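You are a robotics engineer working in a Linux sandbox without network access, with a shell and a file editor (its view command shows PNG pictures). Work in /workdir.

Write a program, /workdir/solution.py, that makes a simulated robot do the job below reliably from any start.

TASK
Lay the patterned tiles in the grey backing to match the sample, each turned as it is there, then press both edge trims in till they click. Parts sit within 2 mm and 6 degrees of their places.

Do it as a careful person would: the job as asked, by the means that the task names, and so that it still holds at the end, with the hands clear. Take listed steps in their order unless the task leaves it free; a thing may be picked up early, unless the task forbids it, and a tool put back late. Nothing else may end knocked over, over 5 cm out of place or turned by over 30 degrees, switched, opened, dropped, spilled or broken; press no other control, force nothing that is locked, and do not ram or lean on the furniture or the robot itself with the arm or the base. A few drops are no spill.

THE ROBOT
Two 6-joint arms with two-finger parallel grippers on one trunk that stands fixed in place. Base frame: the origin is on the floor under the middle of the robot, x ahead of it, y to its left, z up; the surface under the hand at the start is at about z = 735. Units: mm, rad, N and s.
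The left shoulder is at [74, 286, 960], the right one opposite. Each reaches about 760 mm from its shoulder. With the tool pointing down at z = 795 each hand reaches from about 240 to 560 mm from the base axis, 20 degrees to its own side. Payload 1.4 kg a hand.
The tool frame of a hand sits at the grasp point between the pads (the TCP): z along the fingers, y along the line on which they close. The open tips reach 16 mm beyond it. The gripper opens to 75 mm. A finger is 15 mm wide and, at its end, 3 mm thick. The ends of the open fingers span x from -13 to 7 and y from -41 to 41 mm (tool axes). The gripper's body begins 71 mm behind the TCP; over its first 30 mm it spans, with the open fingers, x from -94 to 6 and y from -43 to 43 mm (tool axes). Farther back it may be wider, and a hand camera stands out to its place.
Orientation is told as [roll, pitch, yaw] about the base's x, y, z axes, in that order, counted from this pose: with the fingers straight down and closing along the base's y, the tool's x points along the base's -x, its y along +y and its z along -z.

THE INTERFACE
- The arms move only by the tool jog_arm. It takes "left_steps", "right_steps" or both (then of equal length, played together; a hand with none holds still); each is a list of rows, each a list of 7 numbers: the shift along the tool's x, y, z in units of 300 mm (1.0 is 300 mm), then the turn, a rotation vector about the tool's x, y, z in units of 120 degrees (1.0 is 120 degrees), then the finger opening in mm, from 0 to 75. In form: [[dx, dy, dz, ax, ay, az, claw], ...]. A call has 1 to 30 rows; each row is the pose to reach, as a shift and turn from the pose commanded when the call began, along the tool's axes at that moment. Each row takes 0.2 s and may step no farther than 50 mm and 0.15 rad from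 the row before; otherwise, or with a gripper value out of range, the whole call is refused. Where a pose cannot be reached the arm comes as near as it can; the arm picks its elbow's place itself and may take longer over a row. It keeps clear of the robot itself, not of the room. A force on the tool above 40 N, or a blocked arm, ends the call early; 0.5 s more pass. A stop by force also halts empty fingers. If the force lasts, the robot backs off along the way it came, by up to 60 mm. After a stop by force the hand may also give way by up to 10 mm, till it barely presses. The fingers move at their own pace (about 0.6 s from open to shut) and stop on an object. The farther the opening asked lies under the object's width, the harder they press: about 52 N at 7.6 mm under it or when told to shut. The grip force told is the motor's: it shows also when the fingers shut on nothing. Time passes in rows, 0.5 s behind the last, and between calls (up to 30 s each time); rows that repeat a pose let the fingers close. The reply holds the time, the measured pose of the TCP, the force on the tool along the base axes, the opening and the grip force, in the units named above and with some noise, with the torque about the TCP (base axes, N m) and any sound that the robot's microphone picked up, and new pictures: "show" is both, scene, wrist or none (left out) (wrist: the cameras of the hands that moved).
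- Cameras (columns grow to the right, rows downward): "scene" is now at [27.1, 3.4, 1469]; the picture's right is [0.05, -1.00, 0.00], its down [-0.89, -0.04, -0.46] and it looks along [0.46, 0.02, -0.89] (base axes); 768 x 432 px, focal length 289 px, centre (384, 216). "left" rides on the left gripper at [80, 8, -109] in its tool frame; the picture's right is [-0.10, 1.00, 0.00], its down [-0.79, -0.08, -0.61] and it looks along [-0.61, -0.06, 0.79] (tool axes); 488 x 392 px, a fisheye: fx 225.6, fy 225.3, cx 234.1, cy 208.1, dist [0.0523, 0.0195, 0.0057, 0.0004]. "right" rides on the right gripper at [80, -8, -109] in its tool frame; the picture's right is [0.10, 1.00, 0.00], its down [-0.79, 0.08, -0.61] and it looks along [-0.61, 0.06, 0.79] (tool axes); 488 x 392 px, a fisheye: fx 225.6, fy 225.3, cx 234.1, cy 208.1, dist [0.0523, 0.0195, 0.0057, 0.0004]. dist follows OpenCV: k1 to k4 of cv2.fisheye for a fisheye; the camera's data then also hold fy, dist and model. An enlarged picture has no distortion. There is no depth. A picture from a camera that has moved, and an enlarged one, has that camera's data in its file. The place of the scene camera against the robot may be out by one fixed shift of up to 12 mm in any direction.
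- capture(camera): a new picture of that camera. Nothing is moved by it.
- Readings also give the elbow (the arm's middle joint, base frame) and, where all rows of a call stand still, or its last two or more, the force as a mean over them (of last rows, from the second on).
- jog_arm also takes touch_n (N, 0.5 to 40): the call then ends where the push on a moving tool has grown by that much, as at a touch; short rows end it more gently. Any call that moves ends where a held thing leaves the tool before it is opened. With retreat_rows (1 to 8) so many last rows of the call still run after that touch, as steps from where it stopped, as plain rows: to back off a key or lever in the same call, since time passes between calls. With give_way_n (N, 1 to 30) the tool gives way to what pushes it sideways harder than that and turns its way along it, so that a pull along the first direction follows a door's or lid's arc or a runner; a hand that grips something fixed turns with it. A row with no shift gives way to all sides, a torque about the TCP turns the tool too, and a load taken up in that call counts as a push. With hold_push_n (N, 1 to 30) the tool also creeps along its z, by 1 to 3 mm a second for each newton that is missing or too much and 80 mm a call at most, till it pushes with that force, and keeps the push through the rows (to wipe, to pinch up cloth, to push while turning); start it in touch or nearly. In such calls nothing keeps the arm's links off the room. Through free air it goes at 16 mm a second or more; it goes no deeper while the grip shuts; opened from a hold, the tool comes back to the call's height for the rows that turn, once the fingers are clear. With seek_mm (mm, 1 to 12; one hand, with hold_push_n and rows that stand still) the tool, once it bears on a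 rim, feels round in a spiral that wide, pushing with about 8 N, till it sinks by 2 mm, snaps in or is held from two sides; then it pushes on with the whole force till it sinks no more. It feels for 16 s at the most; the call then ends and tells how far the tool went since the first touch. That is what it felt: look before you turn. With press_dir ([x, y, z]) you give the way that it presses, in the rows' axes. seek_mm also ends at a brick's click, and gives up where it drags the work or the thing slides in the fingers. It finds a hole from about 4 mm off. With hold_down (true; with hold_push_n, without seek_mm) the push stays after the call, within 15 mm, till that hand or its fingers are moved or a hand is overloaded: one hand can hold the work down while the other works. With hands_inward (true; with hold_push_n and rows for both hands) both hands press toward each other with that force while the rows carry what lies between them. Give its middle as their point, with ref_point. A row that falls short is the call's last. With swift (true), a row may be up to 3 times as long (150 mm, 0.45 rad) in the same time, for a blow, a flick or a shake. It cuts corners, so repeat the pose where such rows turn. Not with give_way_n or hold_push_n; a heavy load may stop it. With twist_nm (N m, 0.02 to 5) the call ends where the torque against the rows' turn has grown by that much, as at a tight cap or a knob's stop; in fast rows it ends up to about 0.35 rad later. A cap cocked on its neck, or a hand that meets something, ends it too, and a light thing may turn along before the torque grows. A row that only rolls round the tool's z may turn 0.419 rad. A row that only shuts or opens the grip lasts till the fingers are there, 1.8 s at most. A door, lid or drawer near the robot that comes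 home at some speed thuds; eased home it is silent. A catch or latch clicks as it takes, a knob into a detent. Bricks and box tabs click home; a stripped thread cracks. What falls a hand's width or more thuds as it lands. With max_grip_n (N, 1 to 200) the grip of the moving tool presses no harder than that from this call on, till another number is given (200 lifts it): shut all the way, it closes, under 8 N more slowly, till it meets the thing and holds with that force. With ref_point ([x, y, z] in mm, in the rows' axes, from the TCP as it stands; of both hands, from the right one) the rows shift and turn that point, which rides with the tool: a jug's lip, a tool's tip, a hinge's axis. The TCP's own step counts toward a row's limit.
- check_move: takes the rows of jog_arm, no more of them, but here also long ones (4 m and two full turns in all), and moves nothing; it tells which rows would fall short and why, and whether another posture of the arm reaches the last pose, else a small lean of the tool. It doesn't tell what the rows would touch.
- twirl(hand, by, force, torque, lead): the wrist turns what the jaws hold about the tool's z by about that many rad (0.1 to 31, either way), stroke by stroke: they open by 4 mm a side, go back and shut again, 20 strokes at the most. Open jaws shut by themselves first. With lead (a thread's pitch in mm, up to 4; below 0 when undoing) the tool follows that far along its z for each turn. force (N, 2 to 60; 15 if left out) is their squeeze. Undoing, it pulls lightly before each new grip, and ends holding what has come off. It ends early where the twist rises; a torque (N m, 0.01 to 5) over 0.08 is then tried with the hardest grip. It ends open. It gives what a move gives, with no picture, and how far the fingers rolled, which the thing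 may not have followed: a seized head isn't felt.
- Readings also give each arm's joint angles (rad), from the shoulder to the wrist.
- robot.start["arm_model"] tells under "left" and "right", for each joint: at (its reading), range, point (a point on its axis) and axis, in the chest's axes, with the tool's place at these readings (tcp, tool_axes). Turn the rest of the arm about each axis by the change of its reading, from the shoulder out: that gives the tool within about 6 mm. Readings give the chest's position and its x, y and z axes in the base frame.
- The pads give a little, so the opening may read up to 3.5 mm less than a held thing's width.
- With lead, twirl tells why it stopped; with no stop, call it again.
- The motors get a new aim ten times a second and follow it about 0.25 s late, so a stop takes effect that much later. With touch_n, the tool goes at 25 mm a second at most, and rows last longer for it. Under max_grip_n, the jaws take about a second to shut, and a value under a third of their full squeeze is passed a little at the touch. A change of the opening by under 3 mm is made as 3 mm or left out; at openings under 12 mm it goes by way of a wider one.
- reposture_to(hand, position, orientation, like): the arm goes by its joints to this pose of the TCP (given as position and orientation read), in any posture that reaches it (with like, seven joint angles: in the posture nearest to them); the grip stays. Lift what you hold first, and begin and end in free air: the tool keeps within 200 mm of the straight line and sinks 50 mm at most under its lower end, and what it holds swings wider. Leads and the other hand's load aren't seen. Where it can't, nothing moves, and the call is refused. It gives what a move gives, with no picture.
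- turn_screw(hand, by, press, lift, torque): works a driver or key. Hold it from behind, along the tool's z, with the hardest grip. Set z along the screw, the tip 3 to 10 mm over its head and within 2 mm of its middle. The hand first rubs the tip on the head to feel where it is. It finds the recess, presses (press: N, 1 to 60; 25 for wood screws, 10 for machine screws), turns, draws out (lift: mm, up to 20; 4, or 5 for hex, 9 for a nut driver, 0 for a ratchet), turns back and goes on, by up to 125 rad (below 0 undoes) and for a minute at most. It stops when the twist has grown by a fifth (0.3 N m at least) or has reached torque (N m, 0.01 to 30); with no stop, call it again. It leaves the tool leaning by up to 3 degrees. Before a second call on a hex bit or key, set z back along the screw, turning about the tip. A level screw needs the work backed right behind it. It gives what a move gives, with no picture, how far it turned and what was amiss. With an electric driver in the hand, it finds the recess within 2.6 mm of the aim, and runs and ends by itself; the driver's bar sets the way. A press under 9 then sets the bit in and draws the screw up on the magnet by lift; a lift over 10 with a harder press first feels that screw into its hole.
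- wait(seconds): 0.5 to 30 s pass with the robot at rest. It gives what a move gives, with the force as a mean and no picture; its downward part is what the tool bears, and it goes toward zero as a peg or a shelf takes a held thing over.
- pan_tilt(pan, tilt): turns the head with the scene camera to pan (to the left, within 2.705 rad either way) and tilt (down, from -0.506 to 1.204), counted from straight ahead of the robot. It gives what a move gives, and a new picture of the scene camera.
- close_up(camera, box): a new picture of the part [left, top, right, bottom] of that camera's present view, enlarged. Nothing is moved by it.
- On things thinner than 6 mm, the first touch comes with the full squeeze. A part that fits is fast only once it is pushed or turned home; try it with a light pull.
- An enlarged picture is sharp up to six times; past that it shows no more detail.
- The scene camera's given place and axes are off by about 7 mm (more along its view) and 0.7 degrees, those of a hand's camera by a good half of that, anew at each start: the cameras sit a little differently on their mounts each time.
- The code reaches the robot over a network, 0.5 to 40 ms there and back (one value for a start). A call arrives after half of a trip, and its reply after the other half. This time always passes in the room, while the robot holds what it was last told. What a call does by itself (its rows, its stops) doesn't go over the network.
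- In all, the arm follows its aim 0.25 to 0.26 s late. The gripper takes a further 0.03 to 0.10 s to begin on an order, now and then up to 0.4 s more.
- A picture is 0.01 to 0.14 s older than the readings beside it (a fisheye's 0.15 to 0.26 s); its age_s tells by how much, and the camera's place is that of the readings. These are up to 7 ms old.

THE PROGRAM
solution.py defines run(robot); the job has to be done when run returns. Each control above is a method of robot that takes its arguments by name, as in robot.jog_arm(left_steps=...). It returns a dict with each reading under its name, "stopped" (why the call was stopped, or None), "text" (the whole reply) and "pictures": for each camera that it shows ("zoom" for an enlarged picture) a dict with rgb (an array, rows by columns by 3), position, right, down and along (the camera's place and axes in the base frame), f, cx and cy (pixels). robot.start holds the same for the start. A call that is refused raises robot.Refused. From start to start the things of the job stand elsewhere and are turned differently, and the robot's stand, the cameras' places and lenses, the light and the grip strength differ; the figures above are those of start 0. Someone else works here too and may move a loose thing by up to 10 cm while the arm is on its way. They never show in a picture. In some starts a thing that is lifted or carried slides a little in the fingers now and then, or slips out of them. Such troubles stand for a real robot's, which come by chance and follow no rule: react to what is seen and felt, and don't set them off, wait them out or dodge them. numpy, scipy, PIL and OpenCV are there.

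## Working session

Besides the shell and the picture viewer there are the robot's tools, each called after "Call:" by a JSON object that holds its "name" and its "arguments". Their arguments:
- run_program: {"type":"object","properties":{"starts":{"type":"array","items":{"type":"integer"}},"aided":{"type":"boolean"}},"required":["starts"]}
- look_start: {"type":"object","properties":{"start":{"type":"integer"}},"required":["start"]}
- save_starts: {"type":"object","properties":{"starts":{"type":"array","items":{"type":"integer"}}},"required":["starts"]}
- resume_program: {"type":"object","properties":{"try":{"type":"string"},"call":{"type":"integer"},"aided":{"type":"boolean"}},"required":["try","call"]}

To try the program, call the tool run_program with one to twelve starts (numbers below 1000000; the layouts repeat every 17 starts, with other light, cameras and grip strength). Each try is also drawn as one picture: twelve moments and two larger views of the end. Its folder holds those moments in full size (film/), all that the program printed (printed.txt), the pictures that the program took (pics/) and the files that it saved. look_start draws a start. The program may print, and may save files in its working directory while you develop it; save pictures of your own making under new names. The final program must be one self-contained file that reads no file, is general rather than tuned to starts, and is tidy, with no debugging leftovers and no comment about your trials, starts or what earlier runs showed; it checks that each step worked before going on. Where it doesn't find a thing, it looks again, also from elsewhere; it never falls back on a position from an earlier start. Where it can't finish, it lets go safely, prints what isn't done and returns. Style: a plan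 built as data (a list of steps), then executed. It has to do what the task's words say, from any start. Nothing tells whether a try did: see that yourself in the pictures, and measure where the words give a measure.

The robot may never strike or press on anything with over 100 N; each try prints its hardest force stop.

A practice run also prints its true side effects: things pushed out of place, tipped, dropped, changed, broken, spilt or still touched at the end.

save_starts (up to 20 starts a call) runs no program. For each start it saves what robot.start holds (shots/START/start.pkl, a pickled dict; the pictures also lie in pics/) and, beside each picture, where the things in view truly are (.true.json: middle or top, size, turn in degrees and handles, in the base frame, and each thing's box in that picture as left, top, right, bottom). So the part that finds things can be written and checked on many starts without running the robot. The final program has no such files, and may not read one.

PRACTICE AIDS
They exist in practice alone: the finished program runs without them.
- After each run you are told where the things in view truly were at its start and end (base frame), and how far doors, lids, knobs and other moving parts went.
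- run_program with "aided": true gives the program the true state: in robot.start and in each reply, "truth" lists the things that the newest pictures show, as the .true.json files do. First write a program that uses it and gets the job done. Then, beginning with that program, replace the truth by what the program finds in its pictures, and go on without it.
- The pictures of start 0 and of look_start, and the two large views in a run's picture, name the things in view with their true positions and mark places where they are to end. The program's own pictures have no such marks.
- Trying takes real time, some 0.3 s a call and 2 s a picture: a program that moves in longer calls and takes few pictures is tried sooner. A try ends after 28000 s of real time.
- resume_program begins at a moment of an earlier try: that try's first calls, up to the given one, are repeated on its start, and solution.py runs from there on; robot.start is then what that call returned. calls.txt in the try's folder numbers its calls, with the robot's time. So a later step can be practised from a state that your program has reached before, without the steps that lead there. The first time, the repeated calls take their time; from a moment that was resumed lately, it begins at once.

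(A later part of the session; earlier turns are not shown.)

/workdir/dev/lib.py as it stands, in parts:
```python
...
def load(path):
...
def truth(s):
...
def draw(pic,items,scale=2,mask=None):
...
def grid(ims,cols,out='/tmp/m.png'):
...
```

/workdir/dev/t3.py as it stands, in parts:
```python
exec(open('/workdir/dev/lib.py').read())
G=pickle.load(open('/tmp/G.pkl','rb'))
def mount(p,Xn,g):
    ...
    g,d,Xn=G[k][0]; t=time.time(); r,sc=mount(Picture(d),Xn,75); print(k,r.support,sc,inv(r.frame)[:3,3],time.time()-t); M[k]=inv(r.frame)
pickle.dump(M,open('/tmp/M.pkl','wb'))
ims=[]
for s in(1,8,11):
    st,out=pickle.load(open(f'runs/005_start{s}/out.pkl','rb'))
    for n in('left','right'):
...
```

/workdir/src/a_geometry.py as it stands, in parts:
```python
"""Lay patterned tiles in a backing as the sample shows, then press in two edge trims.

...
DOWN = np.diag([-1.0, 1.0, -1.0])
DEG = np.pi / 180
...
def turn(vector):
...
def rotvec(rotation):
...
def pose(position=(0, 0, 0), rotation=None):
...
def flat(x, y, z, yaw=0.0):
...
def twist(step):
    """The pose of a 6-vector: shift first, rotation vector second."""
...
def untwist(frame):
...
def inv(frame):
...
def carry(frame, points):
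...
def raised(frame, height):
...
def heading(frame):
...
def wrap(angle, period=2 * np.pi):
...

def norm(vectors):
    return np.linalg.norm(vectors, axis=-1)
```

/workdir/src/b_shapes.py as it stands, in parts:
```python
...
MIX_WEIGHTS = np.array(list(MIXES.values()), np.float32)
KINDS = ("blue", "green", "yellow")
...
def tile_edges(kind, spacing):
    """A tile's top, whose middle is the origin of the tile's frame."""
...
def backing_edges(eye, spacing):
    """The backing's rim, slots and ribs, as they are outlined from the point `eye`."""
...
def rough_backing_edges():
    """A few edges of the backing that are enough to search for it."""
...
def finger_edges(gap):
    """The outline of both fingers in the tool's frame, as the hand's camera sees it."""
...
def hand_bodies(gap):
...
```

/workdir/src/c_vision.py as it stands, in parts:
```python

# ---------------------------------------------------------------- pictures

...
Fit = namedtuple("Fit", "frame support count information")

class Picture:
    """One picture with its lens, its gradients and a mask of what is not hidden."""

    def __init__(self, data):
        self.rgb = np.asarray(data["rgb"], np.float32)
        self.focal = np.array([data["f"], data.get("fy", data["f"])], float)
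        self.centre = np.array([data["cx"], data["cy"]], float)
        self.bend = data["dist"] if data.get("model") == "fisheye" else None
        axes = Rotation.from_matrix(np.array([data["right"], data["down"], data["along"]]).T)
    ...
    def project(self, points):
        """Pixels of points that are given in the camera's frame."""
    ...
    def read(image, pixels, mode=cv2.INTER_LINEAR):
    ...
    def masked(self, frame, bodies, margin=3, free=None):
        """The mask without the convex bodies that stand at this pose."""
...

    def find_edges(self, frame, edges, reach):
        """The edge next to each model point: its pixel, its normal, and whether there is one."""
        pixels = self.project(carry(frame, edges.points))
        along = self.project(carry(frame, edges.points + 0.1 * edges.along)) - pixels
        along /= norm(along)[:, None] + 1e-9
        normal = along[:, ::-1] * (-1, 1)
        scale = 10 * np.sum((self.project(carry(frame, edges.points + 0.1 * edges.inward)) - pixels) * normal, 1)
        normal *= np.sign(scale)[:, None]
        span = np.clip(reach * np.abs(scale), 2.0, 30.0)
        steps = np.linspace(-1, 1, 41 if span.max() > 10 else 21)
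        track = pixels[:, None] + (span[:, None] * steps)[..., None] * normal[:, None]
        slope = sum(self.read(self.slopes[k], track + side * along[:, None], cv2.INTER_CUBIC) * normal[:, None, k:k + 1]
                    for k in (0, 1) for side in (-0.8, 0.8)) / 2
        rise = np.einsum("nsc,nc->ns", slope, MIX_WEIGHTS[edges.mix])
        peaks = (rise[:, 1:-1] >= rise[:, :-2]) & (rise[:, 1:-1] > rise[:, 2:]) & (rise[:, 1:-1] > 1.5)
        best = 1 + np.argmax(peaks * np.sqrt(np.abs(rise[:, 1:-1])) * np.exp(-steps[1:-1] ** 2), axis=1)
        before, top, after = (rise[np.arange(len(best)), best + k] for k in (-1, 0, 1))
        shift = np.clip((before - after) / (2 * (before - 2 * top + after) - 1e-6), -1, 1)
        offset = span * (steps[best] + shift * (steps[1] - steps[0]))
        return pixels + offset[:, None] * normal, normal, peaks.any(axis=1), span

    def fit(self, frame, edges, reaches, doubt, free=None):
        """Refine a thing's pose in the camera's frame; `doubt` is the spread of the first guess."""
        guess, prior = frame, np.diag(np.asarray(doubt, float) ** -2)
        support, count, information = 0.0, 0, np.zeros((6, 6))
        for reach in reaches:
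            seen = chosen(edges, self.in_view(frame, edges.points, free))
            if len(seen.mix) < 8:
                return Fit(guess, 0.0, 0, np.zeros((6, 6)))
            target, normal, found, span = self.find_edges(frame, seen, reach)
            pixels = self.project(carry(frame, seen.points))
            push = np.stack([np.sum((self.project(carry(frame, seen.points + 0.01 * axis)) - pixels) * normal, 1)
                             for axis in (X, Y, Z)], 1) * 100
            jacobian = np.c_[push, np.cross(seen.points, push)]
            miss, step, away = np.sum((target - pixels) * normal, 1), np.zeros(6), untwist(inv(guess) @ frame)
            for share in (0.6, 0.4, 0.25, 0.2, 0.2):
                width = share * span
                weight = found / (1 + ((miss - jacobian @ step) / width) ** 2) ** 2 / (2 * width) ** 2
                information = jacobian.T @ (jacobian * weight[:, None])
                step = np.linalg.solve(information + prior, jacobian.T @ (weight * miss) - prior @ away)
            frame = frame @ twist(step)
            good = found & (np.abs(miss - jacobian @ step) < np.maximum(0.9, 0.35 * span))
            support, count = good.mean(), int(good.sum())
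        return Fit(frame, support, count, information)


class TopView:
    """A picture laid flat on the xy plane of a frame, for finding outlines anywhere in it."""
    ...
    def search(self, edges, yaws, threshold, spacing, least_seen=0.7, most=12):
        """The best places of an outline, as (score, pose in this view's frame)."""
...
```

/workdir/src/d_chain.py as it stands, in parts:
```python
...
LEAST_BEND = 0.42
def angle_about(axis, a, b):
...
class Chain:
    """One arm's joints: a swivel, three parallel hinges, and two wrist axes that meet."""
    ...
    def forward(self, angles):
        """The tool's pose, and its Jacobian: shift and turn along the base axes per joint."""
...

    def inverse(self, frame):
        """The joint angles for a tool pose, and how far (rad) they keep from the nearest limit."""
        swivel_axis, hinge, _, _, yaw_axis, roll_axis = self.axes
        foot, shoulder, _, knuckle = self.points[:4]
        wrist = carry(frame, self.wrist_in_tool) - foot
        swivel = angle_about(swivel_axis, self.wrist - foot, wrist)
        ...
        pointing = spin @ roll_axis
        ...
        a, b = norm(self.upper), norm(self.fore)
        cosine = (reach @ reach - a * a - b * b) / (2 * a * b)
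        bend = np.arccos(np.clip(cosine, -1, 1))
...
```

View /tmp/m.png

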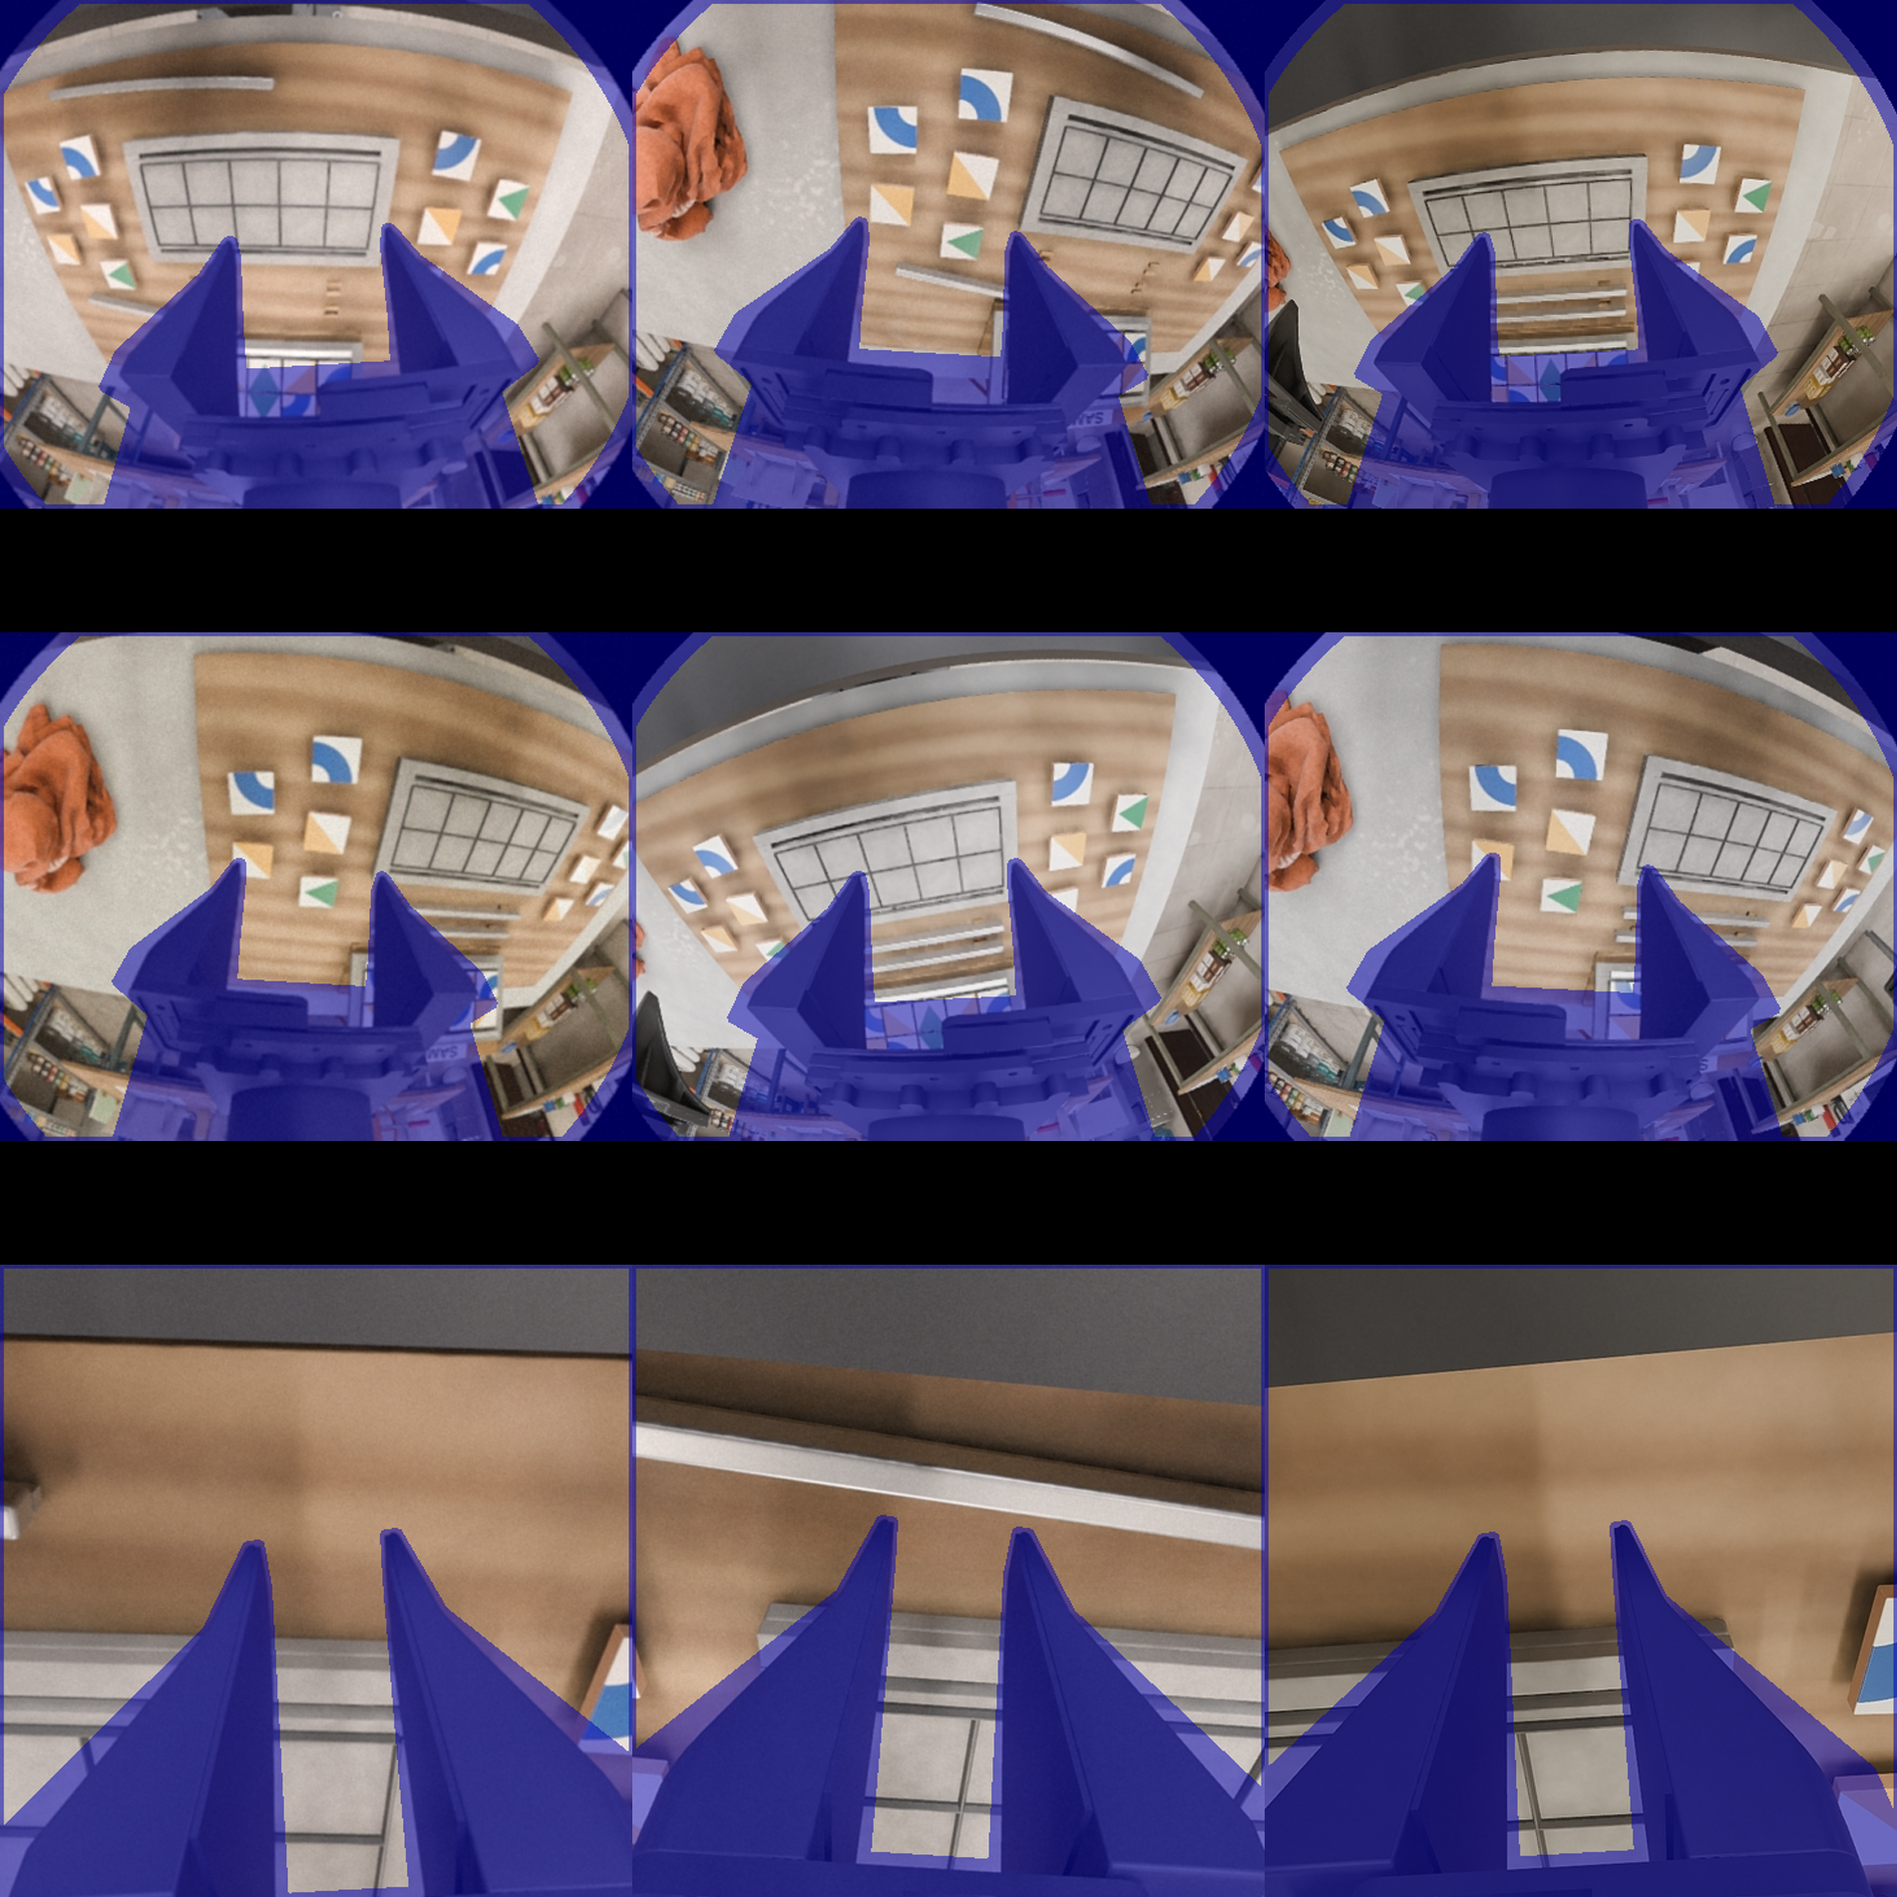

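```bash
cd /workdir; python3 - <<'EOF'
s=open('src/d_chain.py').read()
a=s.index('    def inverse(self, frame):')
s=s.replace('''        """The joint angles for a tool pose, and how far (rad) they keep from the nearest limit."""''','''        """The joint angles for a tool pose; the arm comes out straight if the pose is too far."""''')
a=s.index('        cosine = (reach')
s=s[:a]+'''        elbow = np.arccos(np.clip((reach @ reach - a * a - b * b) / (2 * a * b), -1, 1)) - self.bend
        lift = angle_about(hinge, self.upper + turn(elbow * hinge) @ self.fore, reach)
        angles = self.home + (swivel, lift, elbow, pitch - lift - elbow, yaw, roll)
        middle = self.limits.mean(axis=1)
        return middle + wrap(angles - middle)

    def room(self, angles):
        """How far (rad) the joints keep from their limits and from a straight elbow."""
        bend = self.bend + angles[2] - self.home[2]
        return min((angles - self.limits[:, 0]).min(), (self.limits[:, 1] - angles).min(), (bend - LEAST_BEND) / 2)

'''
open('src/d_chain.py','w').write(s)
s=open('src/c_vision.py').read()
s=s.replace('''class Picture:''','''def belief(shift, spin):
    """The information matrix of a pose that is known to within so many mm and rad."""
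    return np.diag(np.r_[np.broadcast_to(shift, 3), np.broadcast_to(spin, 3)] ** -2.0)


class Picture:''')
s=s.replace('''    def fit(self, frame, edges, reaches, doubt, free=None):
        """Refine a thing's pose in the camera's frame; `doubt` is the spread of the first guess."""
        guess, prior = frame, np.diag(np.asarray(doubt, float) ** -2)
''','''    def fit(self, frame, edges, reaches, prior, free=None, start=None):
        """Refine a thing's pose in the camera's frame; `prior` is the information on that guess."""
        guess, frame = frame, frame if start is None else start
''')
s=s.replace('''    def find_edges(self, frame, edges, reach):
        """The edge next to each model point: its pixel, its normal, and whether there is one."""
        pixels''','''    def normals(self, frame, edges):
        """Each model point's pixel, the ways along and into the outline there, and pixels per mm."""
        pixels''')
s=s.replace('''        normal *= np.sign(scale)[:, None]
        span = np.clip(reach * np.abs(scale), 2.0, 30.0)
''','''        return pixels, along, normal * np.sign(scale)[:, None], np.abs(scale)

    def best_shift(self, frame, edges, shifts, free=None):
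        """The pose, among those shifted along its own axes, at which the outline agrees best."""
        normal = self.normals(frame, edges)[2]
        pixels = self.project(carry(frame, edges.points + shifts[:, None]))
        slope = [np.einsum("snc,nc->sn", self.read(cv2.GaussianBlur(image, (0, 0), 1.5), pixels), MIX_WEIGHTS[edges.mix])
                 for image in self.slopes]
        seen = self.read(self.free if free is None else free, pixels, cv2.INTER_NEAREST)
        agreement = seen * (slope[0] * normal[:, 0] + slope[1] * normal[:, 1]) / np.sqrt(slope[0] ** 2 + slope[1] ** 2 + 4)
        return frame @ pose(shifts[agreement.sum(axis=1).argmax()])

    def find_edges(self, frame, edges, reach):
        """The edge next to each model point: its pixel, its normal, and whether there is one."""
        pixels, along, normal, scale = self.normals(frame, edges)
        span = np.clip(reach * scale, 2.0, 30.0)
''')
open('src/c_vision.py','w').write(s)
s=open('src/a_geometry.py').read()
s=s.replace('''def norm(''','''def lattice(*spans):
    """The points of a grid about the origin that is given by (half width, step) for each axis."""
    return np.array(list(itertools.product(*(np.arange(-half, half + 1e-6, step) for half, step in spans))))


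def norm(''')
open('src/a_geometry.py','w').write(s)
EOF
cat > src/e_arm.py <<'EOF'

# ---------------------------------------------------------------- arms

OPEN = 75.0
ROW_UNITS = np.repeat([300.0, 120 * DEG], 3)
TIPS_BOX = [130, 110, 340, 280]
JOINT_DOUBT, BASE_DOUBT = 0.05, (15.0, 15.0, 8.0, 0.003, 0.003, 0.05)
SIGHTING_DOUBT = np.repeat([1.2, 0.004], 3)


class Trouble(Exception):
    """Something did not go as it should; the step may be tried again."""


class Arm:
    """One arm with its camera.  Its poses are true ones in the kit frame, as far as they are learnt."""

    def __init__(self, robot, side):
        self.robot, self.side, self.chain = robot, side, Chain(robot.start, side)
        self.base, self.offsets, self.sightings = np.eye(4), np.zeros(6), []
        self.note(robot.start)
        self.command, self.opening, self.heard = self.read, OPEN, ""
        self.mount = inv(self.read) @ Picture(robot.start["pictures"][side]).told

    def note(self, reply):
        turned = Rotation.from_euler("xyz", reply[self.side + "_orientation"]).as_matrix()
        self.read = pose(reply[self.side + "_position"], turned @ DOWN)
        self.angles = self.chain.inverse(self.read)
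        self.gap = reply[self.side + "_finger_gap"]
        self.force = np.array(reply[self.side + "_contact_force"])

    def posed(self, angles):
        return self.base @ self.chain.forward(angles + self.offsets)[0]

    def solve(self, frame):
        """The joint readings at which the tool truly has this pose."""
        return self.chain.inverse(inv(self.base) @ frame) - self.offsets

    def room(self, frame):
        return self.chain.room(self.solve(frame))

    @property
    def tool(self):
        return self.posed(self.angles)

    @property
    def eye(self):
        return self.tool @ self.mount

    def look(self, zoom=None):
        """A new picture from the hand's camera, with the hand masked out."""
        reply = self.robot.close_up(camera=self.side, box=zoom) if zoom else self.robot.capture(camera=self.side)
        picture = Picture(next(iter(reply["pictures"].values())))
        picture.whole, picture.free = picture.free, picture.masked(inv(self.mount), hand_bodies(self.gap))
        return picture

    def find_fingers(self):
        """Learn where the camera sits on the hand from the outline of the open fingers."""
        picture, edges = self.look(TIPS_BOX), finger_edges(self.gap)
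        facing = self.mount[:3, :3].T
        start = picture.best_shift(inv(self.mount), edges, lattice((10, 1), (10, 1), (17.5, 2.5)) @ facing, picture.whole)
        fit = picture.fit(start, edges, (2, 1, 0.6), belief(5, 0.006), picture.whole)
        if fit.support > 0.85:
            self.mount = inv(fit.frame)
        return fit.support > 0.85

    def learn(self, fit):
        """Improve the joints' offsets and the base's pose with one more sighting of the backing."""
        seen = inv(self.mount @ fit.frame)
        lever = np.eye(6)
        lever[:3, 3:] = np.cross(seen[:3, 3], np.eye(3))
        lever[:3, 3:] *= -1
        if not self.sightings:
            guess = seen @ inv(self.tool) @ self.base
            self.base = flat(0, 0, 0, heading(guess))
            self.base[:3, 3] = seen[:3, 3] - self.tool[:3, 3]
            self.first_base, self.drift = self.base, np.zeros(6)
        spread = lever @ np.linalg.inv(fit.information + belief(50, 0.2)) @ lever.T + np.diag(SIGHTING_DOUBT ** 2)
        self.sightings.append((self.angles, seen, np.linalg.inv(spread)))
        prior = np.diag(np.r_[np.full(6, JOINT_DOUBT), BASE_DOUBT] ** -2.0)
        for _ in range(3):
            normal, pull = prior.copy(), -prior @ np.r_[self.offsets, self.drift]
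            back = np.kron(np.eye(2), self.base[:3, :3].T)
            for angles, seen, weight in self.sightings:
                frame, jacobian = self.chain.forward(angles + self.offsets)
                rigid = np.eye(6)
                rigid[:3, 3:] = np.cross(frame[:3, 3], np.eye(3))
                jacobian = back.T @ np.c_[jacobian, rigid]
                frame = self.base @ frame
                miss = np.r_[seen[:3, 3] - frame[:3, 3], rotvec(seen[:3, :3] @ frame[:3, :3].T)]
                weight = weight / (1 + miss @ weight @ miss / 25) if len(self.sightings) > 2 else weight
                normal += jacobian.T @ weight @ jacobian
                pull += jacobian.T @ weight @ miss
            step = np.linalg.solve(normal, pull)
            self.offsets, self.drift = self.offsets + step[:6], self.drift + step[6:]
            self.base = self.first_base @ twist(self.drift)

    def send(self, stations, opening=None, **options):
        """Run the arm through these joint angles, a row each.  Tells why it ended early, if it did."""
        self.opening = self.opening if opening is None else float(opening)
        frames = [self.chain.forward(angles)[0] for angles in stations]
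        for first in range(0, len(frames), 30):
            batch = frames[first:first + 30]
            rows = [(untwist(inv(self.command) @ frame) / ROW_UNITS).tolist() + [self.opening] for frame in batch]
            reply = self.robot.jog_arm(**{self.side + "_steps": rows}, **options)
            self.note(reply)
            self.command, self.reply = batch[-1], reply
            if reply["stopped"] or "out of reach" in reply["text"]:
                self.command = self.read
                return reply["stopped"] or "out of reach"
        return None

    def route(self, goal, pace):
        """Joint angles from the present command to the goal's, with the tool on a straight line."""
        first = self.chain.inverse(self.command)
        a, b = self.posed(first), self.posed(goal)
        count = max(norm(b[:3, 3] - a[:3, 3]) / pace, np.abs(goal - first).sum() / (pace / 130), 1)
        count = int(np.ceil(1.5 * count))
        stations = []
        for share in np.arange(1, count + 1) / count:
            share = share * share * (3 - 2 * share)
            angles = first + share * (goal - first)
            straight = self.solve(pose(a[:3, 3] + share * (b[:3, 3] - a[:3, 3]), self.posed(angles)[:3, :3]))
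            stations.append(straight if self.chain.room(straight) > 0 else angles)
        return stations[:-1] + [goal]

    def move(self, frame, pace=18.0, rest=2, opening=None, **options):
        goal = self.solve(frame)
        return self.send(self.route(goal, pace) + [goal] * rest, opening, **options)

    def grip(self, opening, **options):
        return self.send([self.chain.inverse(self.command)] * 4, opening, **options)

EOF
cat > src/f_find.py <<'EOF'

# ---------------------------------------------------------------- finding things

# A loose or laid part: its kind and the pose of its top.
Part = namedtuple("Part", "kind frame")
TILE_ROUGH = {kind: tile_edges(kind, 7) for kind in KINDS}
TILE_FINE = {kind: tile_edges(kind, 2.5) for kind in KINDS}


def fit_backing(picture, frame, free=None, prior=belief(20, 0.07), stages=((9, 6, 4), (3, 2, 1.2))):
    fit = Fit(frame, 0.0, 0, None)
    for reaches in stages:
        edges = backing_edges(inv(fit.frame)[:3, 3], 4)
        fit = picture.fit(frame, edges, reaches, prior, free, start=fit.frame)
    return fit


def search_backing(picture, eye, x_range, y_range, yaws, free=None):
    """The backing in the camera's frame, wherever it lies near the xy plane of the frame that `eye` is in."""
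    best, edges = None, rough_backing_edges()
    for lean in ((0, 0, 0), (4, 0, 0), (-4, 0, 0), (0, 4, 0), (0, -4, 0)):
        plane = inv(pose(eye[:3, 3], turn(np.array(lean) * DEG) @ eye[:3, :3]))
        view = TopView(picture, plane, x_range, y_range, 2.5, free)
        for _, place in view.search(edges, yaws, 0.05, 30, least_seen=0.5, most=3):
            fit = fit_backing(picture, plane @ place, free)
            if best is None or fit.count * fit.support > best.count * best.support:
                best = fit
        if best and best.support > 0.85:
            break
    return best if best and best.support > 0.7 and best.count > 300 else None


def fit_tile(picture, kind, frame, prior, reaches=(3, 2, 1, 0.7), free=None):
    return picture.fit(frame, TILE_FINE[kind], reaches, prior, free)


def search_tiles(picture, plane, x_range, y_range, yaws=np.arange(0, 360, 6) * DEG, free=None):
    """Fits of the tiles that lie near the xy plane of `plane`, the best first, as (kind, fit)."""
    view, found = TopView(picture, plane, x_range, y_range, 2.0, free), []
    for kind in KINDS:
        for _, place in view.search(TILE_ROUGH[kind], yaws, 0.3, 30, least_seen=0.6, most=10):
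            fit = fit_tile(picture, kind, plane @ place, belief(12, 0.1), (5, 3, 2, 1), free)
            if fit.support > 0.7 and fit.count > 0.5 * len(TILE_FINE[kind].mix):
                found.append((kind, fit))
    kept = []
    for kind, fit in sorted(found, key=lambda item: -item[1].support):
        if all(norm(np.cross(fit.frame[:3, 3], other.frame[:3, 3])) > 25 * norm(fit.frame[:3, 3]) for _, other in kept):
            kept.append((kind, fit))
    return kept

EOF
cat > dev/t4.py <<'EOF'
exec(open('/workdir/dev/lib.py').read())
M=pickle.load(open('/tmp/M.pkl','rb'))
class R: pass
ims=[]
for s in(1,8,11):
    st,out=pickle.load(open(f'runs/005_start{s}/out.pkl','rb')); r=R(); r.start=st
    TT=truth(s); b=np.array([t for t in TT if 'backing' in t['name']][0]['centre'])*[1,1,0]+[0,0,765]
    for n in('left','right'):
        a=Arm(r,n); a.mount=M[s,n]
        seq=[(st,st['pictures'][n])]+[(rep,d) for tag,m,cmd,rep,d in out if m==n and tag=='cal']
        for i,(rep,d) in enumerate(seq):
            a.note(rep); p=Picture(d); p.free=p.masked(inv(a.mount),hand_bodies(75)); t0=time.time()
            if not a.sightings: f=search_backing(p,raised(a.eye,-765),(150,750),(-400,500),np.arange(-90,90,3)*DEG)
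            else:
                f=fit_backing(p,inv(a.eye))
                if f.support<.8 or f.count<150: print('   search',f.support,f.count); f=search_backing(p,a.eye,(-110,110),(-180,180),np.arange(-8,9,2)*DEG)
            if f is None: print(s,n,i,'none'); continue
            e0=untwist(inv(a.tool)@inv(a.mount@f.frame)); a.learn(f); e1=untwist(inv(a.tool)@inv(a.mount@f.frame))
            print(s,n,i,'%.2f'%f.support,f.count,e0/np.repeat([1,DEG],3),e1/np.repeat([1,DEG],3),'%.1fs'%(time.time()-t0))
            if i==0 or a.tool[2,3]>140:
                t0=time.time(); L=search_tiles(p,f.frame@flat(0,0,-4),(-230,230),(-450,450)); o=[]
                for k,g in L:
                    W=inv(f.frame)@g.frame; tr=min([t for t in TT if 'patterned' in t['name']],key=lambda t:norm(np.array(t['centre'])-b-W[:3,3]))
                    o.append('%s%s %.2f %s %.0f'%(k[0],tr['name'][0],g.support,(W[:3,3]+b-tr['centre']-[0,0,4]).round().astype(int),wrap(heading(W)-tr['yaw']*DEG)/DEG))
                print('      ',len(L),'%.1fs'%(time.time()-t0),' | '.join(o))
                ims.append(draw(p,[(g.frame,TILE_ROUGH[k].points,(255,0,0)) for k,g in L],1))
        print(s,n,'offsets',a.offsets/DEG,inv(a.base)[:3,3]-b)
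grid(ims[:16],4)
EOF
python3 dev/t4.py
```

```text
1 left 0 0.96 1009 [362.55 -64.88 764.98   0.05   2.65  -7.28] [-0.01  0.   -0.05  0.    0.02  0.  ] 1.3s
       9 1.0s bb 1.00 [ 0 -1  3] 89 | bb 1.00 [0 0 0] 90 | gg 0.98 [-1 -4  5] 0 | yy 0.97 [-1 -1  3] 0 | gg 0.91 [-3  3  3] 1 | yy 0.91 [0 3 2] -2 | bb 0.89 [0 3 3] 90 | bb 0.87 [-2 -2  3] 89 | yy 0.75 [1 2 2] -3
   search 0.49740932642487046 96
1 left 1 none
   search 0.6598984771573604 390
1 left 2 0.91 560 [  3.4  -12.23  -1.29   2.66   0.85  -0.22] [0.03 0.08 0.03 0.24 0.07 0.08] 0.1s
1 left 3 0.97 824 [ 1.49 -0.49  1.36 -0.21 -0.2  -0.27] [ 0.52  0.16  0.47 -0.11 -0.11 -0.17] 0.0s
1 left 4 0.97 346 [-0.54 -4.96 -1.88  0.79  0.01  0.17] [-0.02 -2.54 -1.31  0.75  0.06  0.15] 0.0s
1 left 5 0.91 1013 [ 0.78 -0.72 -0.23  0.45  0.13 -0.25] [ 0.51 -0.49 -0.36  0.34  0.07 -0.19] 0.0s
       6 0.9s bb 1.00 [0 0 0] 90 | gg 0.96 [-2 -1  2] -0 | yy 0.94 [-5 -1  4] 1 | bb 0.93 [-2 -1  2] 90 | gg 0.89 [0 1 1] -1 | yy 0.80 [ 3 -3 -2] -5
1 left 6 1.00 1048 [-2.53 -2.2  -0.91 -0.24  0.14 -0.3 ] [-2.16 -1.6  -0.66 -0.2   0.09 -0.25] 0.0s
       3 0.9s yy 0.98 [-1 -1  4] 0 | bb 0.94 [1 0 1] 90 | yy 0.75 [ 1 -1  4] -0
1 left 7 0.86 452 [-1.02  2.05 -0.26  0.14  0.04  0.14] [-0.83  1.66 -0.21  0.14  0.04  0.12] 0.0s
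1 left 8 0.93 317 [-2.41 -0.05 -0.24 -0.1  -0.1  -0.26] [-2.06 -0.01 -0.24 -0.1  -0.09 -0.24] 0.0s
1 left 9 0.99 347 [ 0.3  -1.82 -0.92  0.37  0.15  0.24] [ 0.43 -1.33 -0.88  0.34  0.15  0.23] 0.0s
1 left 10 0.97 972 [-2.41 -1.09 -0.94  0.24 -0.09 -0.14] [-2.08 -0.96 -0.84  0.23 -0.08 -0.12] 0.0s
       2 0.9s bb 1.00 [ 0 -2  3] 90 | yy 0.99 [ 1  1 -2] 0
1 left 11 0.88 433 [ 1.26  1.61 -1.16 -0.03  0.23  0.23] [ 1.05  1.31 -0.99 -0.02  0.21  0.2 ] 0.0s
       4 0.9s yy 0.96 [-3 -5  5] -0 | yy 0.95 [-1 -2  3] 0 | bb 0.86 [-2 -7  5] 90 | gg 0.85 [ 0  3 -3] -0
1 left 12 0.95 174 [ 0.71 -1.09 -1.96 -0.15  0.26  0.09] [ 0.58 -0.81 -1.83 -0.15  0.25  0.08] 0.0s
1 left 13 1.00 500 [-2.09 -0.74  1.96 -0.13 -0.21 -0.3 ] [-1.93 -0.57  1.57 -0.12 -0.18 -0.27] 0.0s
       5 1.0s bb 1.00 [ 0 -1 -1] 90 | gg 0.98 [ 0 -2  1] -0 | yy 0.96 [0 0 1] -0 | yy 0.96 [-2 -1  2] 1 | bb 0.85 [-1 -2  1] 90
1 left 14 0.93 706 [ 1.3   0.01  1.17 -0.09  0.47  0.07] [ 0.85 -0.08  0.95 -0.08  0.39  0.05] 0.0s
1 left offsets [ 2.5   0.23  0.34  1.63 -1.94  6.33] [-23.36 -24.75  -0.45]
1 right 0 0.98 1094 [365.6  -69.06 764.31   0.36  -2.05   0.81] [ 0.01  0.01  0.04  0.   -0.02  0.  ] 1.3s
       8 0.9s bb 1.00 [0 0 1] 90 | bb 1.00 [ 0  0 -2] 90 | bb 1.00 [ 0 -2  0] 88 | yy 0.97 [-2  1  3] -0 | yy 0.97 [-3 -1  6] 0 | gg 0.94 [-1  0  1] -0 | yy 0.92 [-2 -6  3] -2 | by 0.75 [1 0 0] 180
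1 right 1 0.99 542 [4.35 1.53 0.21 0.24 0.42 0.04] [ 0.72 -0.12  0.3   0.18  0.17  0.  ] 0.0s
1 right 2 0.87 623 [-2.16 -4.51  4.56  0.33 -0.69 -0.27] [-1.99 -1.91  1.25  0.04 -0.38 -0.13] 0.0s
   search 1.0 85
1 right 3 none
1 right 4 0.99 917 [ 1.71  2.59 -1.1  -0.5  -0.01 -0.37] [ 1.25  1.78 -0.96 -0.32 -0.01 -0.29] 0.0s
       5 0.9s gg 0.99 [0 0 0] -0 | bb 0.97 [0 0 0] 90 | yy 0.88 [-1  0  3] 0 | yy 0.87 [-3  3  6] -1 | yy 0.86 [-2 -4  2] -1
1 right 5 0.99 507 [0.79 1.56 0.67 0.12 0.08 0.11] [0.1  0.87 0.48 0.09 0.08 0.08] 0.0s
1 right 6 0.99 827 [-0.88 -0.2   0.26  0.34 -0.31 -0.21] [-0.75 -0.08  0.02  0.24 -0.23 -0.19] 0.0s
1 right 7 0.98 291 [-3.12 -0.78 -0.01  0.35 -0.    0.19] [-2.38 -0.63  0.03  0.28  0.02  0.14] 0.0s
1 right 8 0.97 908 [-0.62  1.59 -0.9   0.16  0.19 -0.05] [-0.42  1.33 -0.8   0.14  0.17 -0.05] 0.0s
       2 0.9s bb 1.00 [-1  1  3] 90 | gg 1.00 [ 1 -1 -1] 0
1 right 9 0.99 231 [-3.12  1.84 -1.12  0.35 -0.01 -0.12] [-2.68  1.7  -0.94  0.3  -0.   -0.11] 0.0s
1 right 10 0.87 777 [ 0.38 -2.19 -0.29  0.03  0.38 -0.06] [-0.07 -1.53 -0.16  0.03  0.3  -0.03] 0.0s
1 right 11 0.96 442 [-1.79  0.49  1.02  0.28 -0.08 -0.05] [-1.48  0.44  0.88  0.26 -0.05 -0.05] 0.0s
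1 right 12 0.93 480 [-1.    2.1  -0.72 -0.28  0.29 -0.27] [-0.87  1.24 -0.66 -0.25  0.27 -0.25] 0.0s
1 right 13 0.97 770 [-2.68  0.24 -0.89 -0.14 -0.1  -0.07] [-2.42  0.23 -0.79 -0.13 -0.09 -0.06] 0.0s
1 right 14 0.94 444 [-0.99 -1.71 -1.5  -0.2   0.25  0.1 ] [-0.82 -1.24 -1.34 -0.2   0.24  0.09] 0.0s
1 right offsets [ 0.51  0.47  0.8  -2.39  0.98  0.62] [ 1.13  2.47 -5.65]
8 left 0 1.00 947 [365.37 -23.89 763.83  -0.27   0.96  -0.74] [-0.    0.   -0.02 -0.    0.01 -0.  ] 1.3s
       9 0.9s bb 1.00 [0 0 1] 90 | gg 0.99 [-1 -2  3] -0 | gg 0.99 [ 0 -1  0] 1 | bb 0.98 [-2 -2  3] 89 | bb 0.98 [0 0 0] 90 | bb 0.98 [0 1 1] 90 | yy 0.92 [-2  4  3] -2 | yy 0.91 [-2 -1  3] 0 | yy 0.83 [-3  3  4] -1
8 left 1 0.88 576 [ 1.42 -1.69 -0.42  0.4   0.28  0.5 ] [ 0.1   0.02 -0.05  0.06  0.06  0.25] 0.0s
8 left 2 0.96 823 [-0.92  0.93  1.33 -0.1  -0.01 -0.32] [-0.55  0.54  0.81 -0.08 -0.   -0.2 ] 0.0s
8 left 3 0.99 416 [-0.78 -1.56 -1.16  0.55  0.27  0.21] [-0.05 -0.92 -0.87  0.43  0.2   0.16] 0.0s
8 left 4 1.00 1107 [ 1.44  0.1  -1.3   0.03 -0.12 -0.17] [ 0.87  0.11 -0.73  0.06 -0.08 -0.14] 0.0s
       7 0.9s bb 1.00 [0 0 0] 90 | bb 1.00 [-2 -1  2] 90 | gg 1.00 [0 0 1] -0 | yy 0.96 [-3  0  3] 0 | gg 0.96 [-1  1  0] 0 | yy 0.94 [0 0 0] -1 | by 0.71 [0 0 0] 180
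8 left 5 1.00 1008 [-1.94 -1.33 -0.97 -0.13  0.01 -0.26] [-1.64 -0.94 -0.73 -0.11 -0.01 -0.22] 0.0s
       4 1.0s bb 1.00 [-1  0 -1] 90 | gg 1.00 [0 0 0] -0 | yy 0.98 [ 0 -2  6] -0 | by 0.70 [ 0  0 -1] -90
8 left 6 0.96 522 [-1.02  1.42 -0.4  -0.27  0.07  0.1 ] [-0.8   1.09 -0.39 -0.22  0.06  0.07] 0.0s
8 left 7 1.00 315 [-1.82  0.72  0.26 -0.04 -0.18 -0.27] [-1.55  0.68  0.15 -0.06 -0.16 -0.25] 0.0s
8 left 8 0.97 377 [-0.4  -0.17 -0.75  0.16  0.16  0.13] [-0.28 -0.09 -0.66  0.15  0.15  0.12] 0.0s
8 left 9 1.00 939 [-2.45 -0.82 -1.1   0.16 -0.04 -0.14] [-2.12 -0.73 -0.96  0.16 -0.03 -0.12] 0.0s
       2 1.0s bb 1.00 [ 0 -1  2] 90 | yy 0.97 [0 0 0] -0
8 left 10 0.98 481 [ 0.32  1.64 -0.96 -0.11  0.06  0.05] [ 0.28  1.26 -0.81 -0.08  0.06  0.04] 0.0s
       4 1.0s gg 0.98 [ 1 -2 -2] 0 | yy 0.97 [-1 -2  2] -0 | yy 0.85 [ 0 -1  2] 0 | bb 0.75 [-1 -2  2] 90
8 left 11 0.92 207 [ 1.05 -0.55 -1.74 -0.24  0.06  0.01] [ 0.85 -0.46 -1.53 -0.24  0.07  0.  ] 0.0s
8 left 12 1.00 465 [-2.34 -0.36  0.43 -0.01  0.1  -0.1 ] [-1.9  -0.37  0.54 -0.02  0.09 -0.09] 0.0s
       5 1.0s bb 1.00 [0 0 0] 90 | bb 1.00 [0 0 0] 90 | gg 1.00 [0 0 1] -0 | yy 0.97 [-1  0  3] 0 | yy 0.93 [-2 -1  4] 0
8 left 13 0.95 687 [ 1.72  0.52  0.86 -0.18  0.34 -0.03] [ 1.21  0.39  0.72 -0.16  0.28 -0.04] 0.0s
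8 left 14 0.99 780 [-0.67  0.83  0.58  0.06  0.15 -0.08] [-0.55  0.72  0.51  0.05  0.13 -0.07] 0.0s
8 left offsets [-0.19  0.61 -0.63  0.97 -0.85  0.19] [-3.13 -3.88 -0.33]
8 right 0 1.00 1100 [363.43 -27.34 764.14  -0.15  -1.73   1.34] [ 0.01  0.01  0.04 -0.   -0.01 -0.  ] 1.4s
       10 1.0s bb 1.00 [0 0 2] 90 | bb 1.00 [ 1  0 -1] 90 | gg 0.95 [-2  0  3] -0 | gg 0.95 [ 2  2 -3] -0 | yy 0.94 [-4 -1  8] 0 | yy 0.94 [-2  1  4] 1 | bb 0.86 [-2 -5  2] 90 | yy 0.79 [-3 -4  2] -1 | gy 0.76 [0 0 0] 180 | bb 0.73 [-1 -5  3] 90
8 right 1 0.99 567 [ 4.21  3.92 -0.21  0.    0.53  0.19] [0.48 0.18 0.08 0.08 0.21 0.07] 0.0s
8 right 2 0.97 735 [-2.62 -3.11  4.15  0.39 -0.6  -0.22] [-1.43 -1.61  1.27  0.05 -0.3  -0.09] 0.0s
   search 1.0 91
8 right 3 none
8 right 4 1.00 990 [ 0.15  2.56 -1.53 -0.43  0.01 -0.15] [ 0.3   1.6  -1.12 -0.26  0.02 -0.12] 0.0s
       6 1.0s gg 0.99 [ 0  0 -1] -0 | yy 0.96 [-2  0  4] 0 | bb 0.96 [-1  1  2] 90 | yy 0.81 [-1 -2  2] 1 | yy 0.75 [-6  4  7] -0 | yy 0.74 [-2 -4  1] -1
8 right 5 0.99 802 [-1.99 -1.4   0.93  0.32 -0.37  0.22] [-1.24 -1.06  0.37  0.22 -0.29  0.17] 0.0s
8 right 6 1.00 558 [-1.23  0.62 -0.59 -0.41 -0.04 -0.18] [-0.72  0.67 -0.3  -0.34 -0.05 -0.15] 0.0s
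8 right 7 0.99 836 [-0.54  0.28  0.7   0.36 -0.35 -0.1 ] [-0.5   0.25  0.45  0.26 -0.28 -0.1 ] 0.0s
8 right 8 1.00 1093 [ 1.19  4.77 -1.75 -0.07 -0.17 -0.2 ] [ 0.86  3.78 -1.07 -0.06 -0.14 -0.17] 0.0s
       7 1.1s bb 1.00 [ 1 -2  1] 88 | yy 0.98 [0 0 1] -0 | gg 0.93 [ 1 -6  2] -0 | gg 0.93 [0 0 0] 0 | bb 0.91 [ 0 -8  3] 91 | by 0.75 [ 0  1 -1] -180 | gy 0.73 [ 0 -4  2] -179
8 right 9 1.00 1019 [ 0.7   1.47 -0.62 -0.28  0.07  0.08] [ 0.66  1.1  -0.52 -0.21  0.05  0.05] 0.0s
8 right 10 1.00 960 [-3.25 -0.43  0.22  0.07 -0.23  0.03] [-2.76 -0.27  0.24  0.05 -0.2   0.02] 0.0s
       2 1.0s yy 0.88 [-4 -3  7] 0 | yy 0.79 [-1 -1  4] -0
8 right 11 0.99 796 [-2.09  2.22  0.05  0.37 -0.57 -0.13] [-1.73  1.97  0.12  0.33 -0.53 -0.12] 0.0s
8 right 12 0.98 791 [ 1.09  1.52  0.76 -0.18  0.34 -0.  ] [ 0.93  1.13  0.61 -0.14  0.3  -0.01] 0.0s
8 right 13 0.97 638 [-2.55  2.    0.38 -0.22 -0.53 -0.12] [-2.19  1.76  0.33 -0.22 -0.46 -0.12] 0.0s
8 right 14 0.94 889 [-1.83  0.26  0.52 -0.13 -0.19 -0.29] [-1.63  0.26  0.49 -0.13 -0.17 -0.26] 0.0s
8 right offsets [ 0.84  0.2   0.46 -1.55  0.36  1.36] [-2.35  5.41 -2.94]
11 left 0 0.95 903 [357.27  -7.5  766.66  -5.23  -0.32   3.65] [-0.01 -0.02 -0.09 -0.05 -0.01 -0.01] 1.4s
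       9 1.0s bb 1.00 [-1 -1  2] 90 | bb 1.00 [0 1 1] 91 | gg 1.00 [-1 -1  3] -0 | gg 0.98 [-1  0  1] 0 | bb 0.97 [-1  2  2] 90 | bb 0.96 [-3 -2  3] 90 | yy 0.95 [-1 -1  2] 0 | yy 0.88 [0 2 1] -2 | yy 0.81 [-4  4  6] -0
   search 0.5913312693498453 382
11 left 1 0.89 556 [-2.56  9.22 -0.97 -1.25 -0.26  0.66] [-0.35  0.2  -0.31 -0.02  0.05  0.22] 0.1s
11 left 2 0.98 829 [-1.18  1.85  1.07 -0.2  -0.22 -0.41] [-0.65  1.09  0.84 -0.15 -0.16 -0.27] 0.0s
11 left 3 0.96 371 [ 0.95 -1.17 -0.97  0.83  0.36  0.06] [ 0.27 -1.02 -1.02  0.64  0.22  0.05] 0.0s
11 left 4 0.96 1040 [ 3.   -0.04 -1.21  0.04  0.07 -0.21] [ 1.65  0.09 -0.87  0.08  0.06 -0.17] 0.0s
       7 1.1s bb 1.00 [-3 -1  3] 90 | gg 1.00 [-1 -1  1] -0 | bb 0.98 [0 0 0] 90 | yy 0.96 [-6  1  8] 0 | yy 0.95 [-3  0  3] 1 | gg 0.89 [-1  1  1] -0 | yy 0.87 [ 2 -2 -1] -4
11 left 5 1.00 963 [-2.08 -1.37 -0.57 -0.49 -0.07 -0.24] [-1.76 -0.93 -0.4  -0.42 -0.07 -0.21] 0.0s
       4 1.1s bb 1.00 [0 0 0] 90 | gg 1.00 [ 0 -1  1] 0 | yy 0.89 [ 0 -2  5] -0 | yy 0.86 [ 1 -1  4] -0
11 left 6 0.98 485 [-1.27  1.89  0.07 -0.28  0.04  0.09] [-0.99  1.45 -0.   -0.21  0.04  0.07] 0.0s
11 left 7 0.94 270 [-2.28  0.1   0.47 -0.3  -0.34 -0.35] [-1.95  0.22  0.29 -0.3  -0.3  -0.33] 0.0s
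11 left 8 0.90 322 [ 0.06 -1.24 -1.06  0.19  0.53  0.14] [ 0.03 -0.83 -1.06  0.16  0.48  0.14] 0.0s
11 left 9 0.98 942 [-2.54 -0.89 -1.56  0.25 -0.02 -0.16] [-2.24 -0.77 -1.33  0.23 -0.03 -0.15] 0.0s
       3 1.1s bb 1.00 [-1 -1  3] 90 | gg 1.00 [-2 -3  4] 0 | yy 0.98 [-1 -1  2] 0
11 left 10 0.96 437 [ 1.26  0.81 -0.88 -0.29  0.3   0.19] [ 1.1   0.58 -0.87 -0.25  0.29  0.16] 0.0s
       3 1.0s bb 0.99 [-1 -4  3] 89 | yy 0.97 [0 0 0] -0 | yy 0.95 [-2 -4  4] -0
11 left 11 0.93 197 [ 0.19 -0.39 -2.1  -0.24  0.27  0.05] [ 0.13 -0.28 -1.91 -0.25  0.27  0.05] 0.0s
11 left 12 1.00 441 [-2.08  0.08  1.    0.12  0.02 -0.17] [-1.72  0.06  1.    0.11  0.03 -0.15] 0.0s
       5 1.0s bb 1.00 [-2 -2  3] 90 | bb 1.00 [0 0 0] 90 | gg 1.00 [ 0 -1  2] -0 | yy 0.98 [-1  0  4] 0 | yy 0.94 [-1 -1  2] 1
11 left 13 0.95 709 [ 1.58  0.61  1.15 -0.29  0.36  0.13] [ 1.1   0.45  0.96 -0.26  0.29  0.1 ] 0.0s
11 left 14 0.99 801 [-0.88  0.74  1.48 -0.13  0.18 -0.15] [-0.73  0.66  1.31 -0.12  0.16 -0.14] 0.0s
11 left offsets [-1.96  0.21 -0.1   3.08  3.55 -2.67] [-0.21 18.41  1.66]
11 right 0 0.99 1063 [365.76 -29.53 763.44  -2.29   2.03  -2.02] [-0.01 -0.02 -0.03 -0.02  0.02 -0.  ] 1.3s
       10 1.0s bb 1.00 [0 1 0] 90 | bb 1.00 [ 0  1 -1] 90 | gg 0.99 [ 0 -6  3] -1 | bb 0.98 [-1 -4  2] 90 | yy 0.97 [-3 -1  7] 0 | bb 0.96 [ 0 -2  1] 90 | yy 0.96 [-2  2  4] -0 | yy 0.94 [-2 -4  2] -2 | gg 0.93 [ 0  0 -1] -0 | by 0.74 [-1 -4  3] 178
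11 right 1 0.99 526 [-1.27 -5.54 -1.12  0.13  0.35  0.14] [ 0.06 -0.51  0.06 -0.02  0.17  0.06] 0.0s
11 right 2 0.93 726 [-3.15  0.67  2.67  0.42 -0.27 -0.17] [-0.85 -0.6   0.66  0.07 -0.11 -0.08] 0.0s
   search 1.0 85
11 right 3 none
11 right 4 0.99 1062 [ 1.11  1.63 -1.79 -0.21  0.07 -0.36] [ 0.87  1.16 -1.31 -0.16  0.06 -0.26] 0.0s
       7 1.0s bb 1.00 [0 0 0] 90 | gg 0.98 [0 0 0] -0 | bb 0.97 [-1 -4  1] 88 | yy 0.88 [0 1 0] 1 | yy 0.83 [-3 -5  1] -3 | yy 0.82 [-3  3  5] -1 | yy 0.79 [-1  0  3] 0
11 right 5 0.96 754 [-2.17 -0.78  0.45  0.03 -0.27 -0.03] [-1.08 -0.78  0.15  0.08 -0.2  -0.01] 0.0s
11 right 6 0.99 532 [-3.48  0.52 -0.83 -0.06  0.07 -0.16] [-2.23  0.76 -0.33 -0.02  0.06 -0.13] 0.0s
11 right 7 0.95 825 [-0.83  0.1   0.92  0.29 -0.23 -0.19] [-0.73  0.13  0.62  0.23 -0.18 -0.17] 0.0s
11 right 8 1.00 1099 [ 2.16  4.02 -0.96  0.02 -0.02 -0.11] [ 1.28  3.19 -0.49  0.01 -0.02 -0.1 ] 0.0s
       6 1.0s bb 1.00 [ 1 -2  1] 89 | gg 1.00 [0 0 0] -0 | gg 0.99 [ 1 -8  3] 0 | bb 0.99 [ 0 -2  1] 89 | yy 0.98 [0 0 1] -0 | yy 0.92 [ 0 -6  4] -1
11 right 9 0.96 991 [ 0.92  1.3  -0.93 -0.35  0.14  0.21] [ 0.85  0.96 -0.82 -0.27  0.11  0.16] 0.0s
11 right 10 0.97 945 [-3.28 -0.95 -0.67 -0.04 -0.05 -0.01] [-2.8  -0.61 -0.46 -0.04 -0.05 -0.01] 0.0s
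       2 1.0s yy 0.86 [-5 -4  9] 0 | yy 0.83 [-1 -1  3] 0
11 right 11 0.94 746 [-1.95  1.65  0.63  0.02 -0.41 -0.07] [-1.67  1.46  0.55  0.02 -0.37 -0.06] 0.0s
11 right 12 0.96 772 [ 0.95  1.76  0.49 -0.3   0.29  0.11] [ 0.83  1.29  0.39 -0.24  0.26  0.08] 0.0s
11 right 13 0.98 637 [-2.62  1.81  1.11 -0.22 -0.45 -0.23] [-2.3   1.61  0.98 -0.21 -0.4  -0.22] 0.0s
11 right 14 0.94 892 [-1.39 -0.16  0.54 -0.05  0.   -0.25] [-1.24 -0.13  0.5  -0.05  0.01 -0.23] 0.0s
11 right offsets [-2.49 -0.11  0.01  2.01 -2.68 -2.92] [ 0.67 -7.83  2.62]
```

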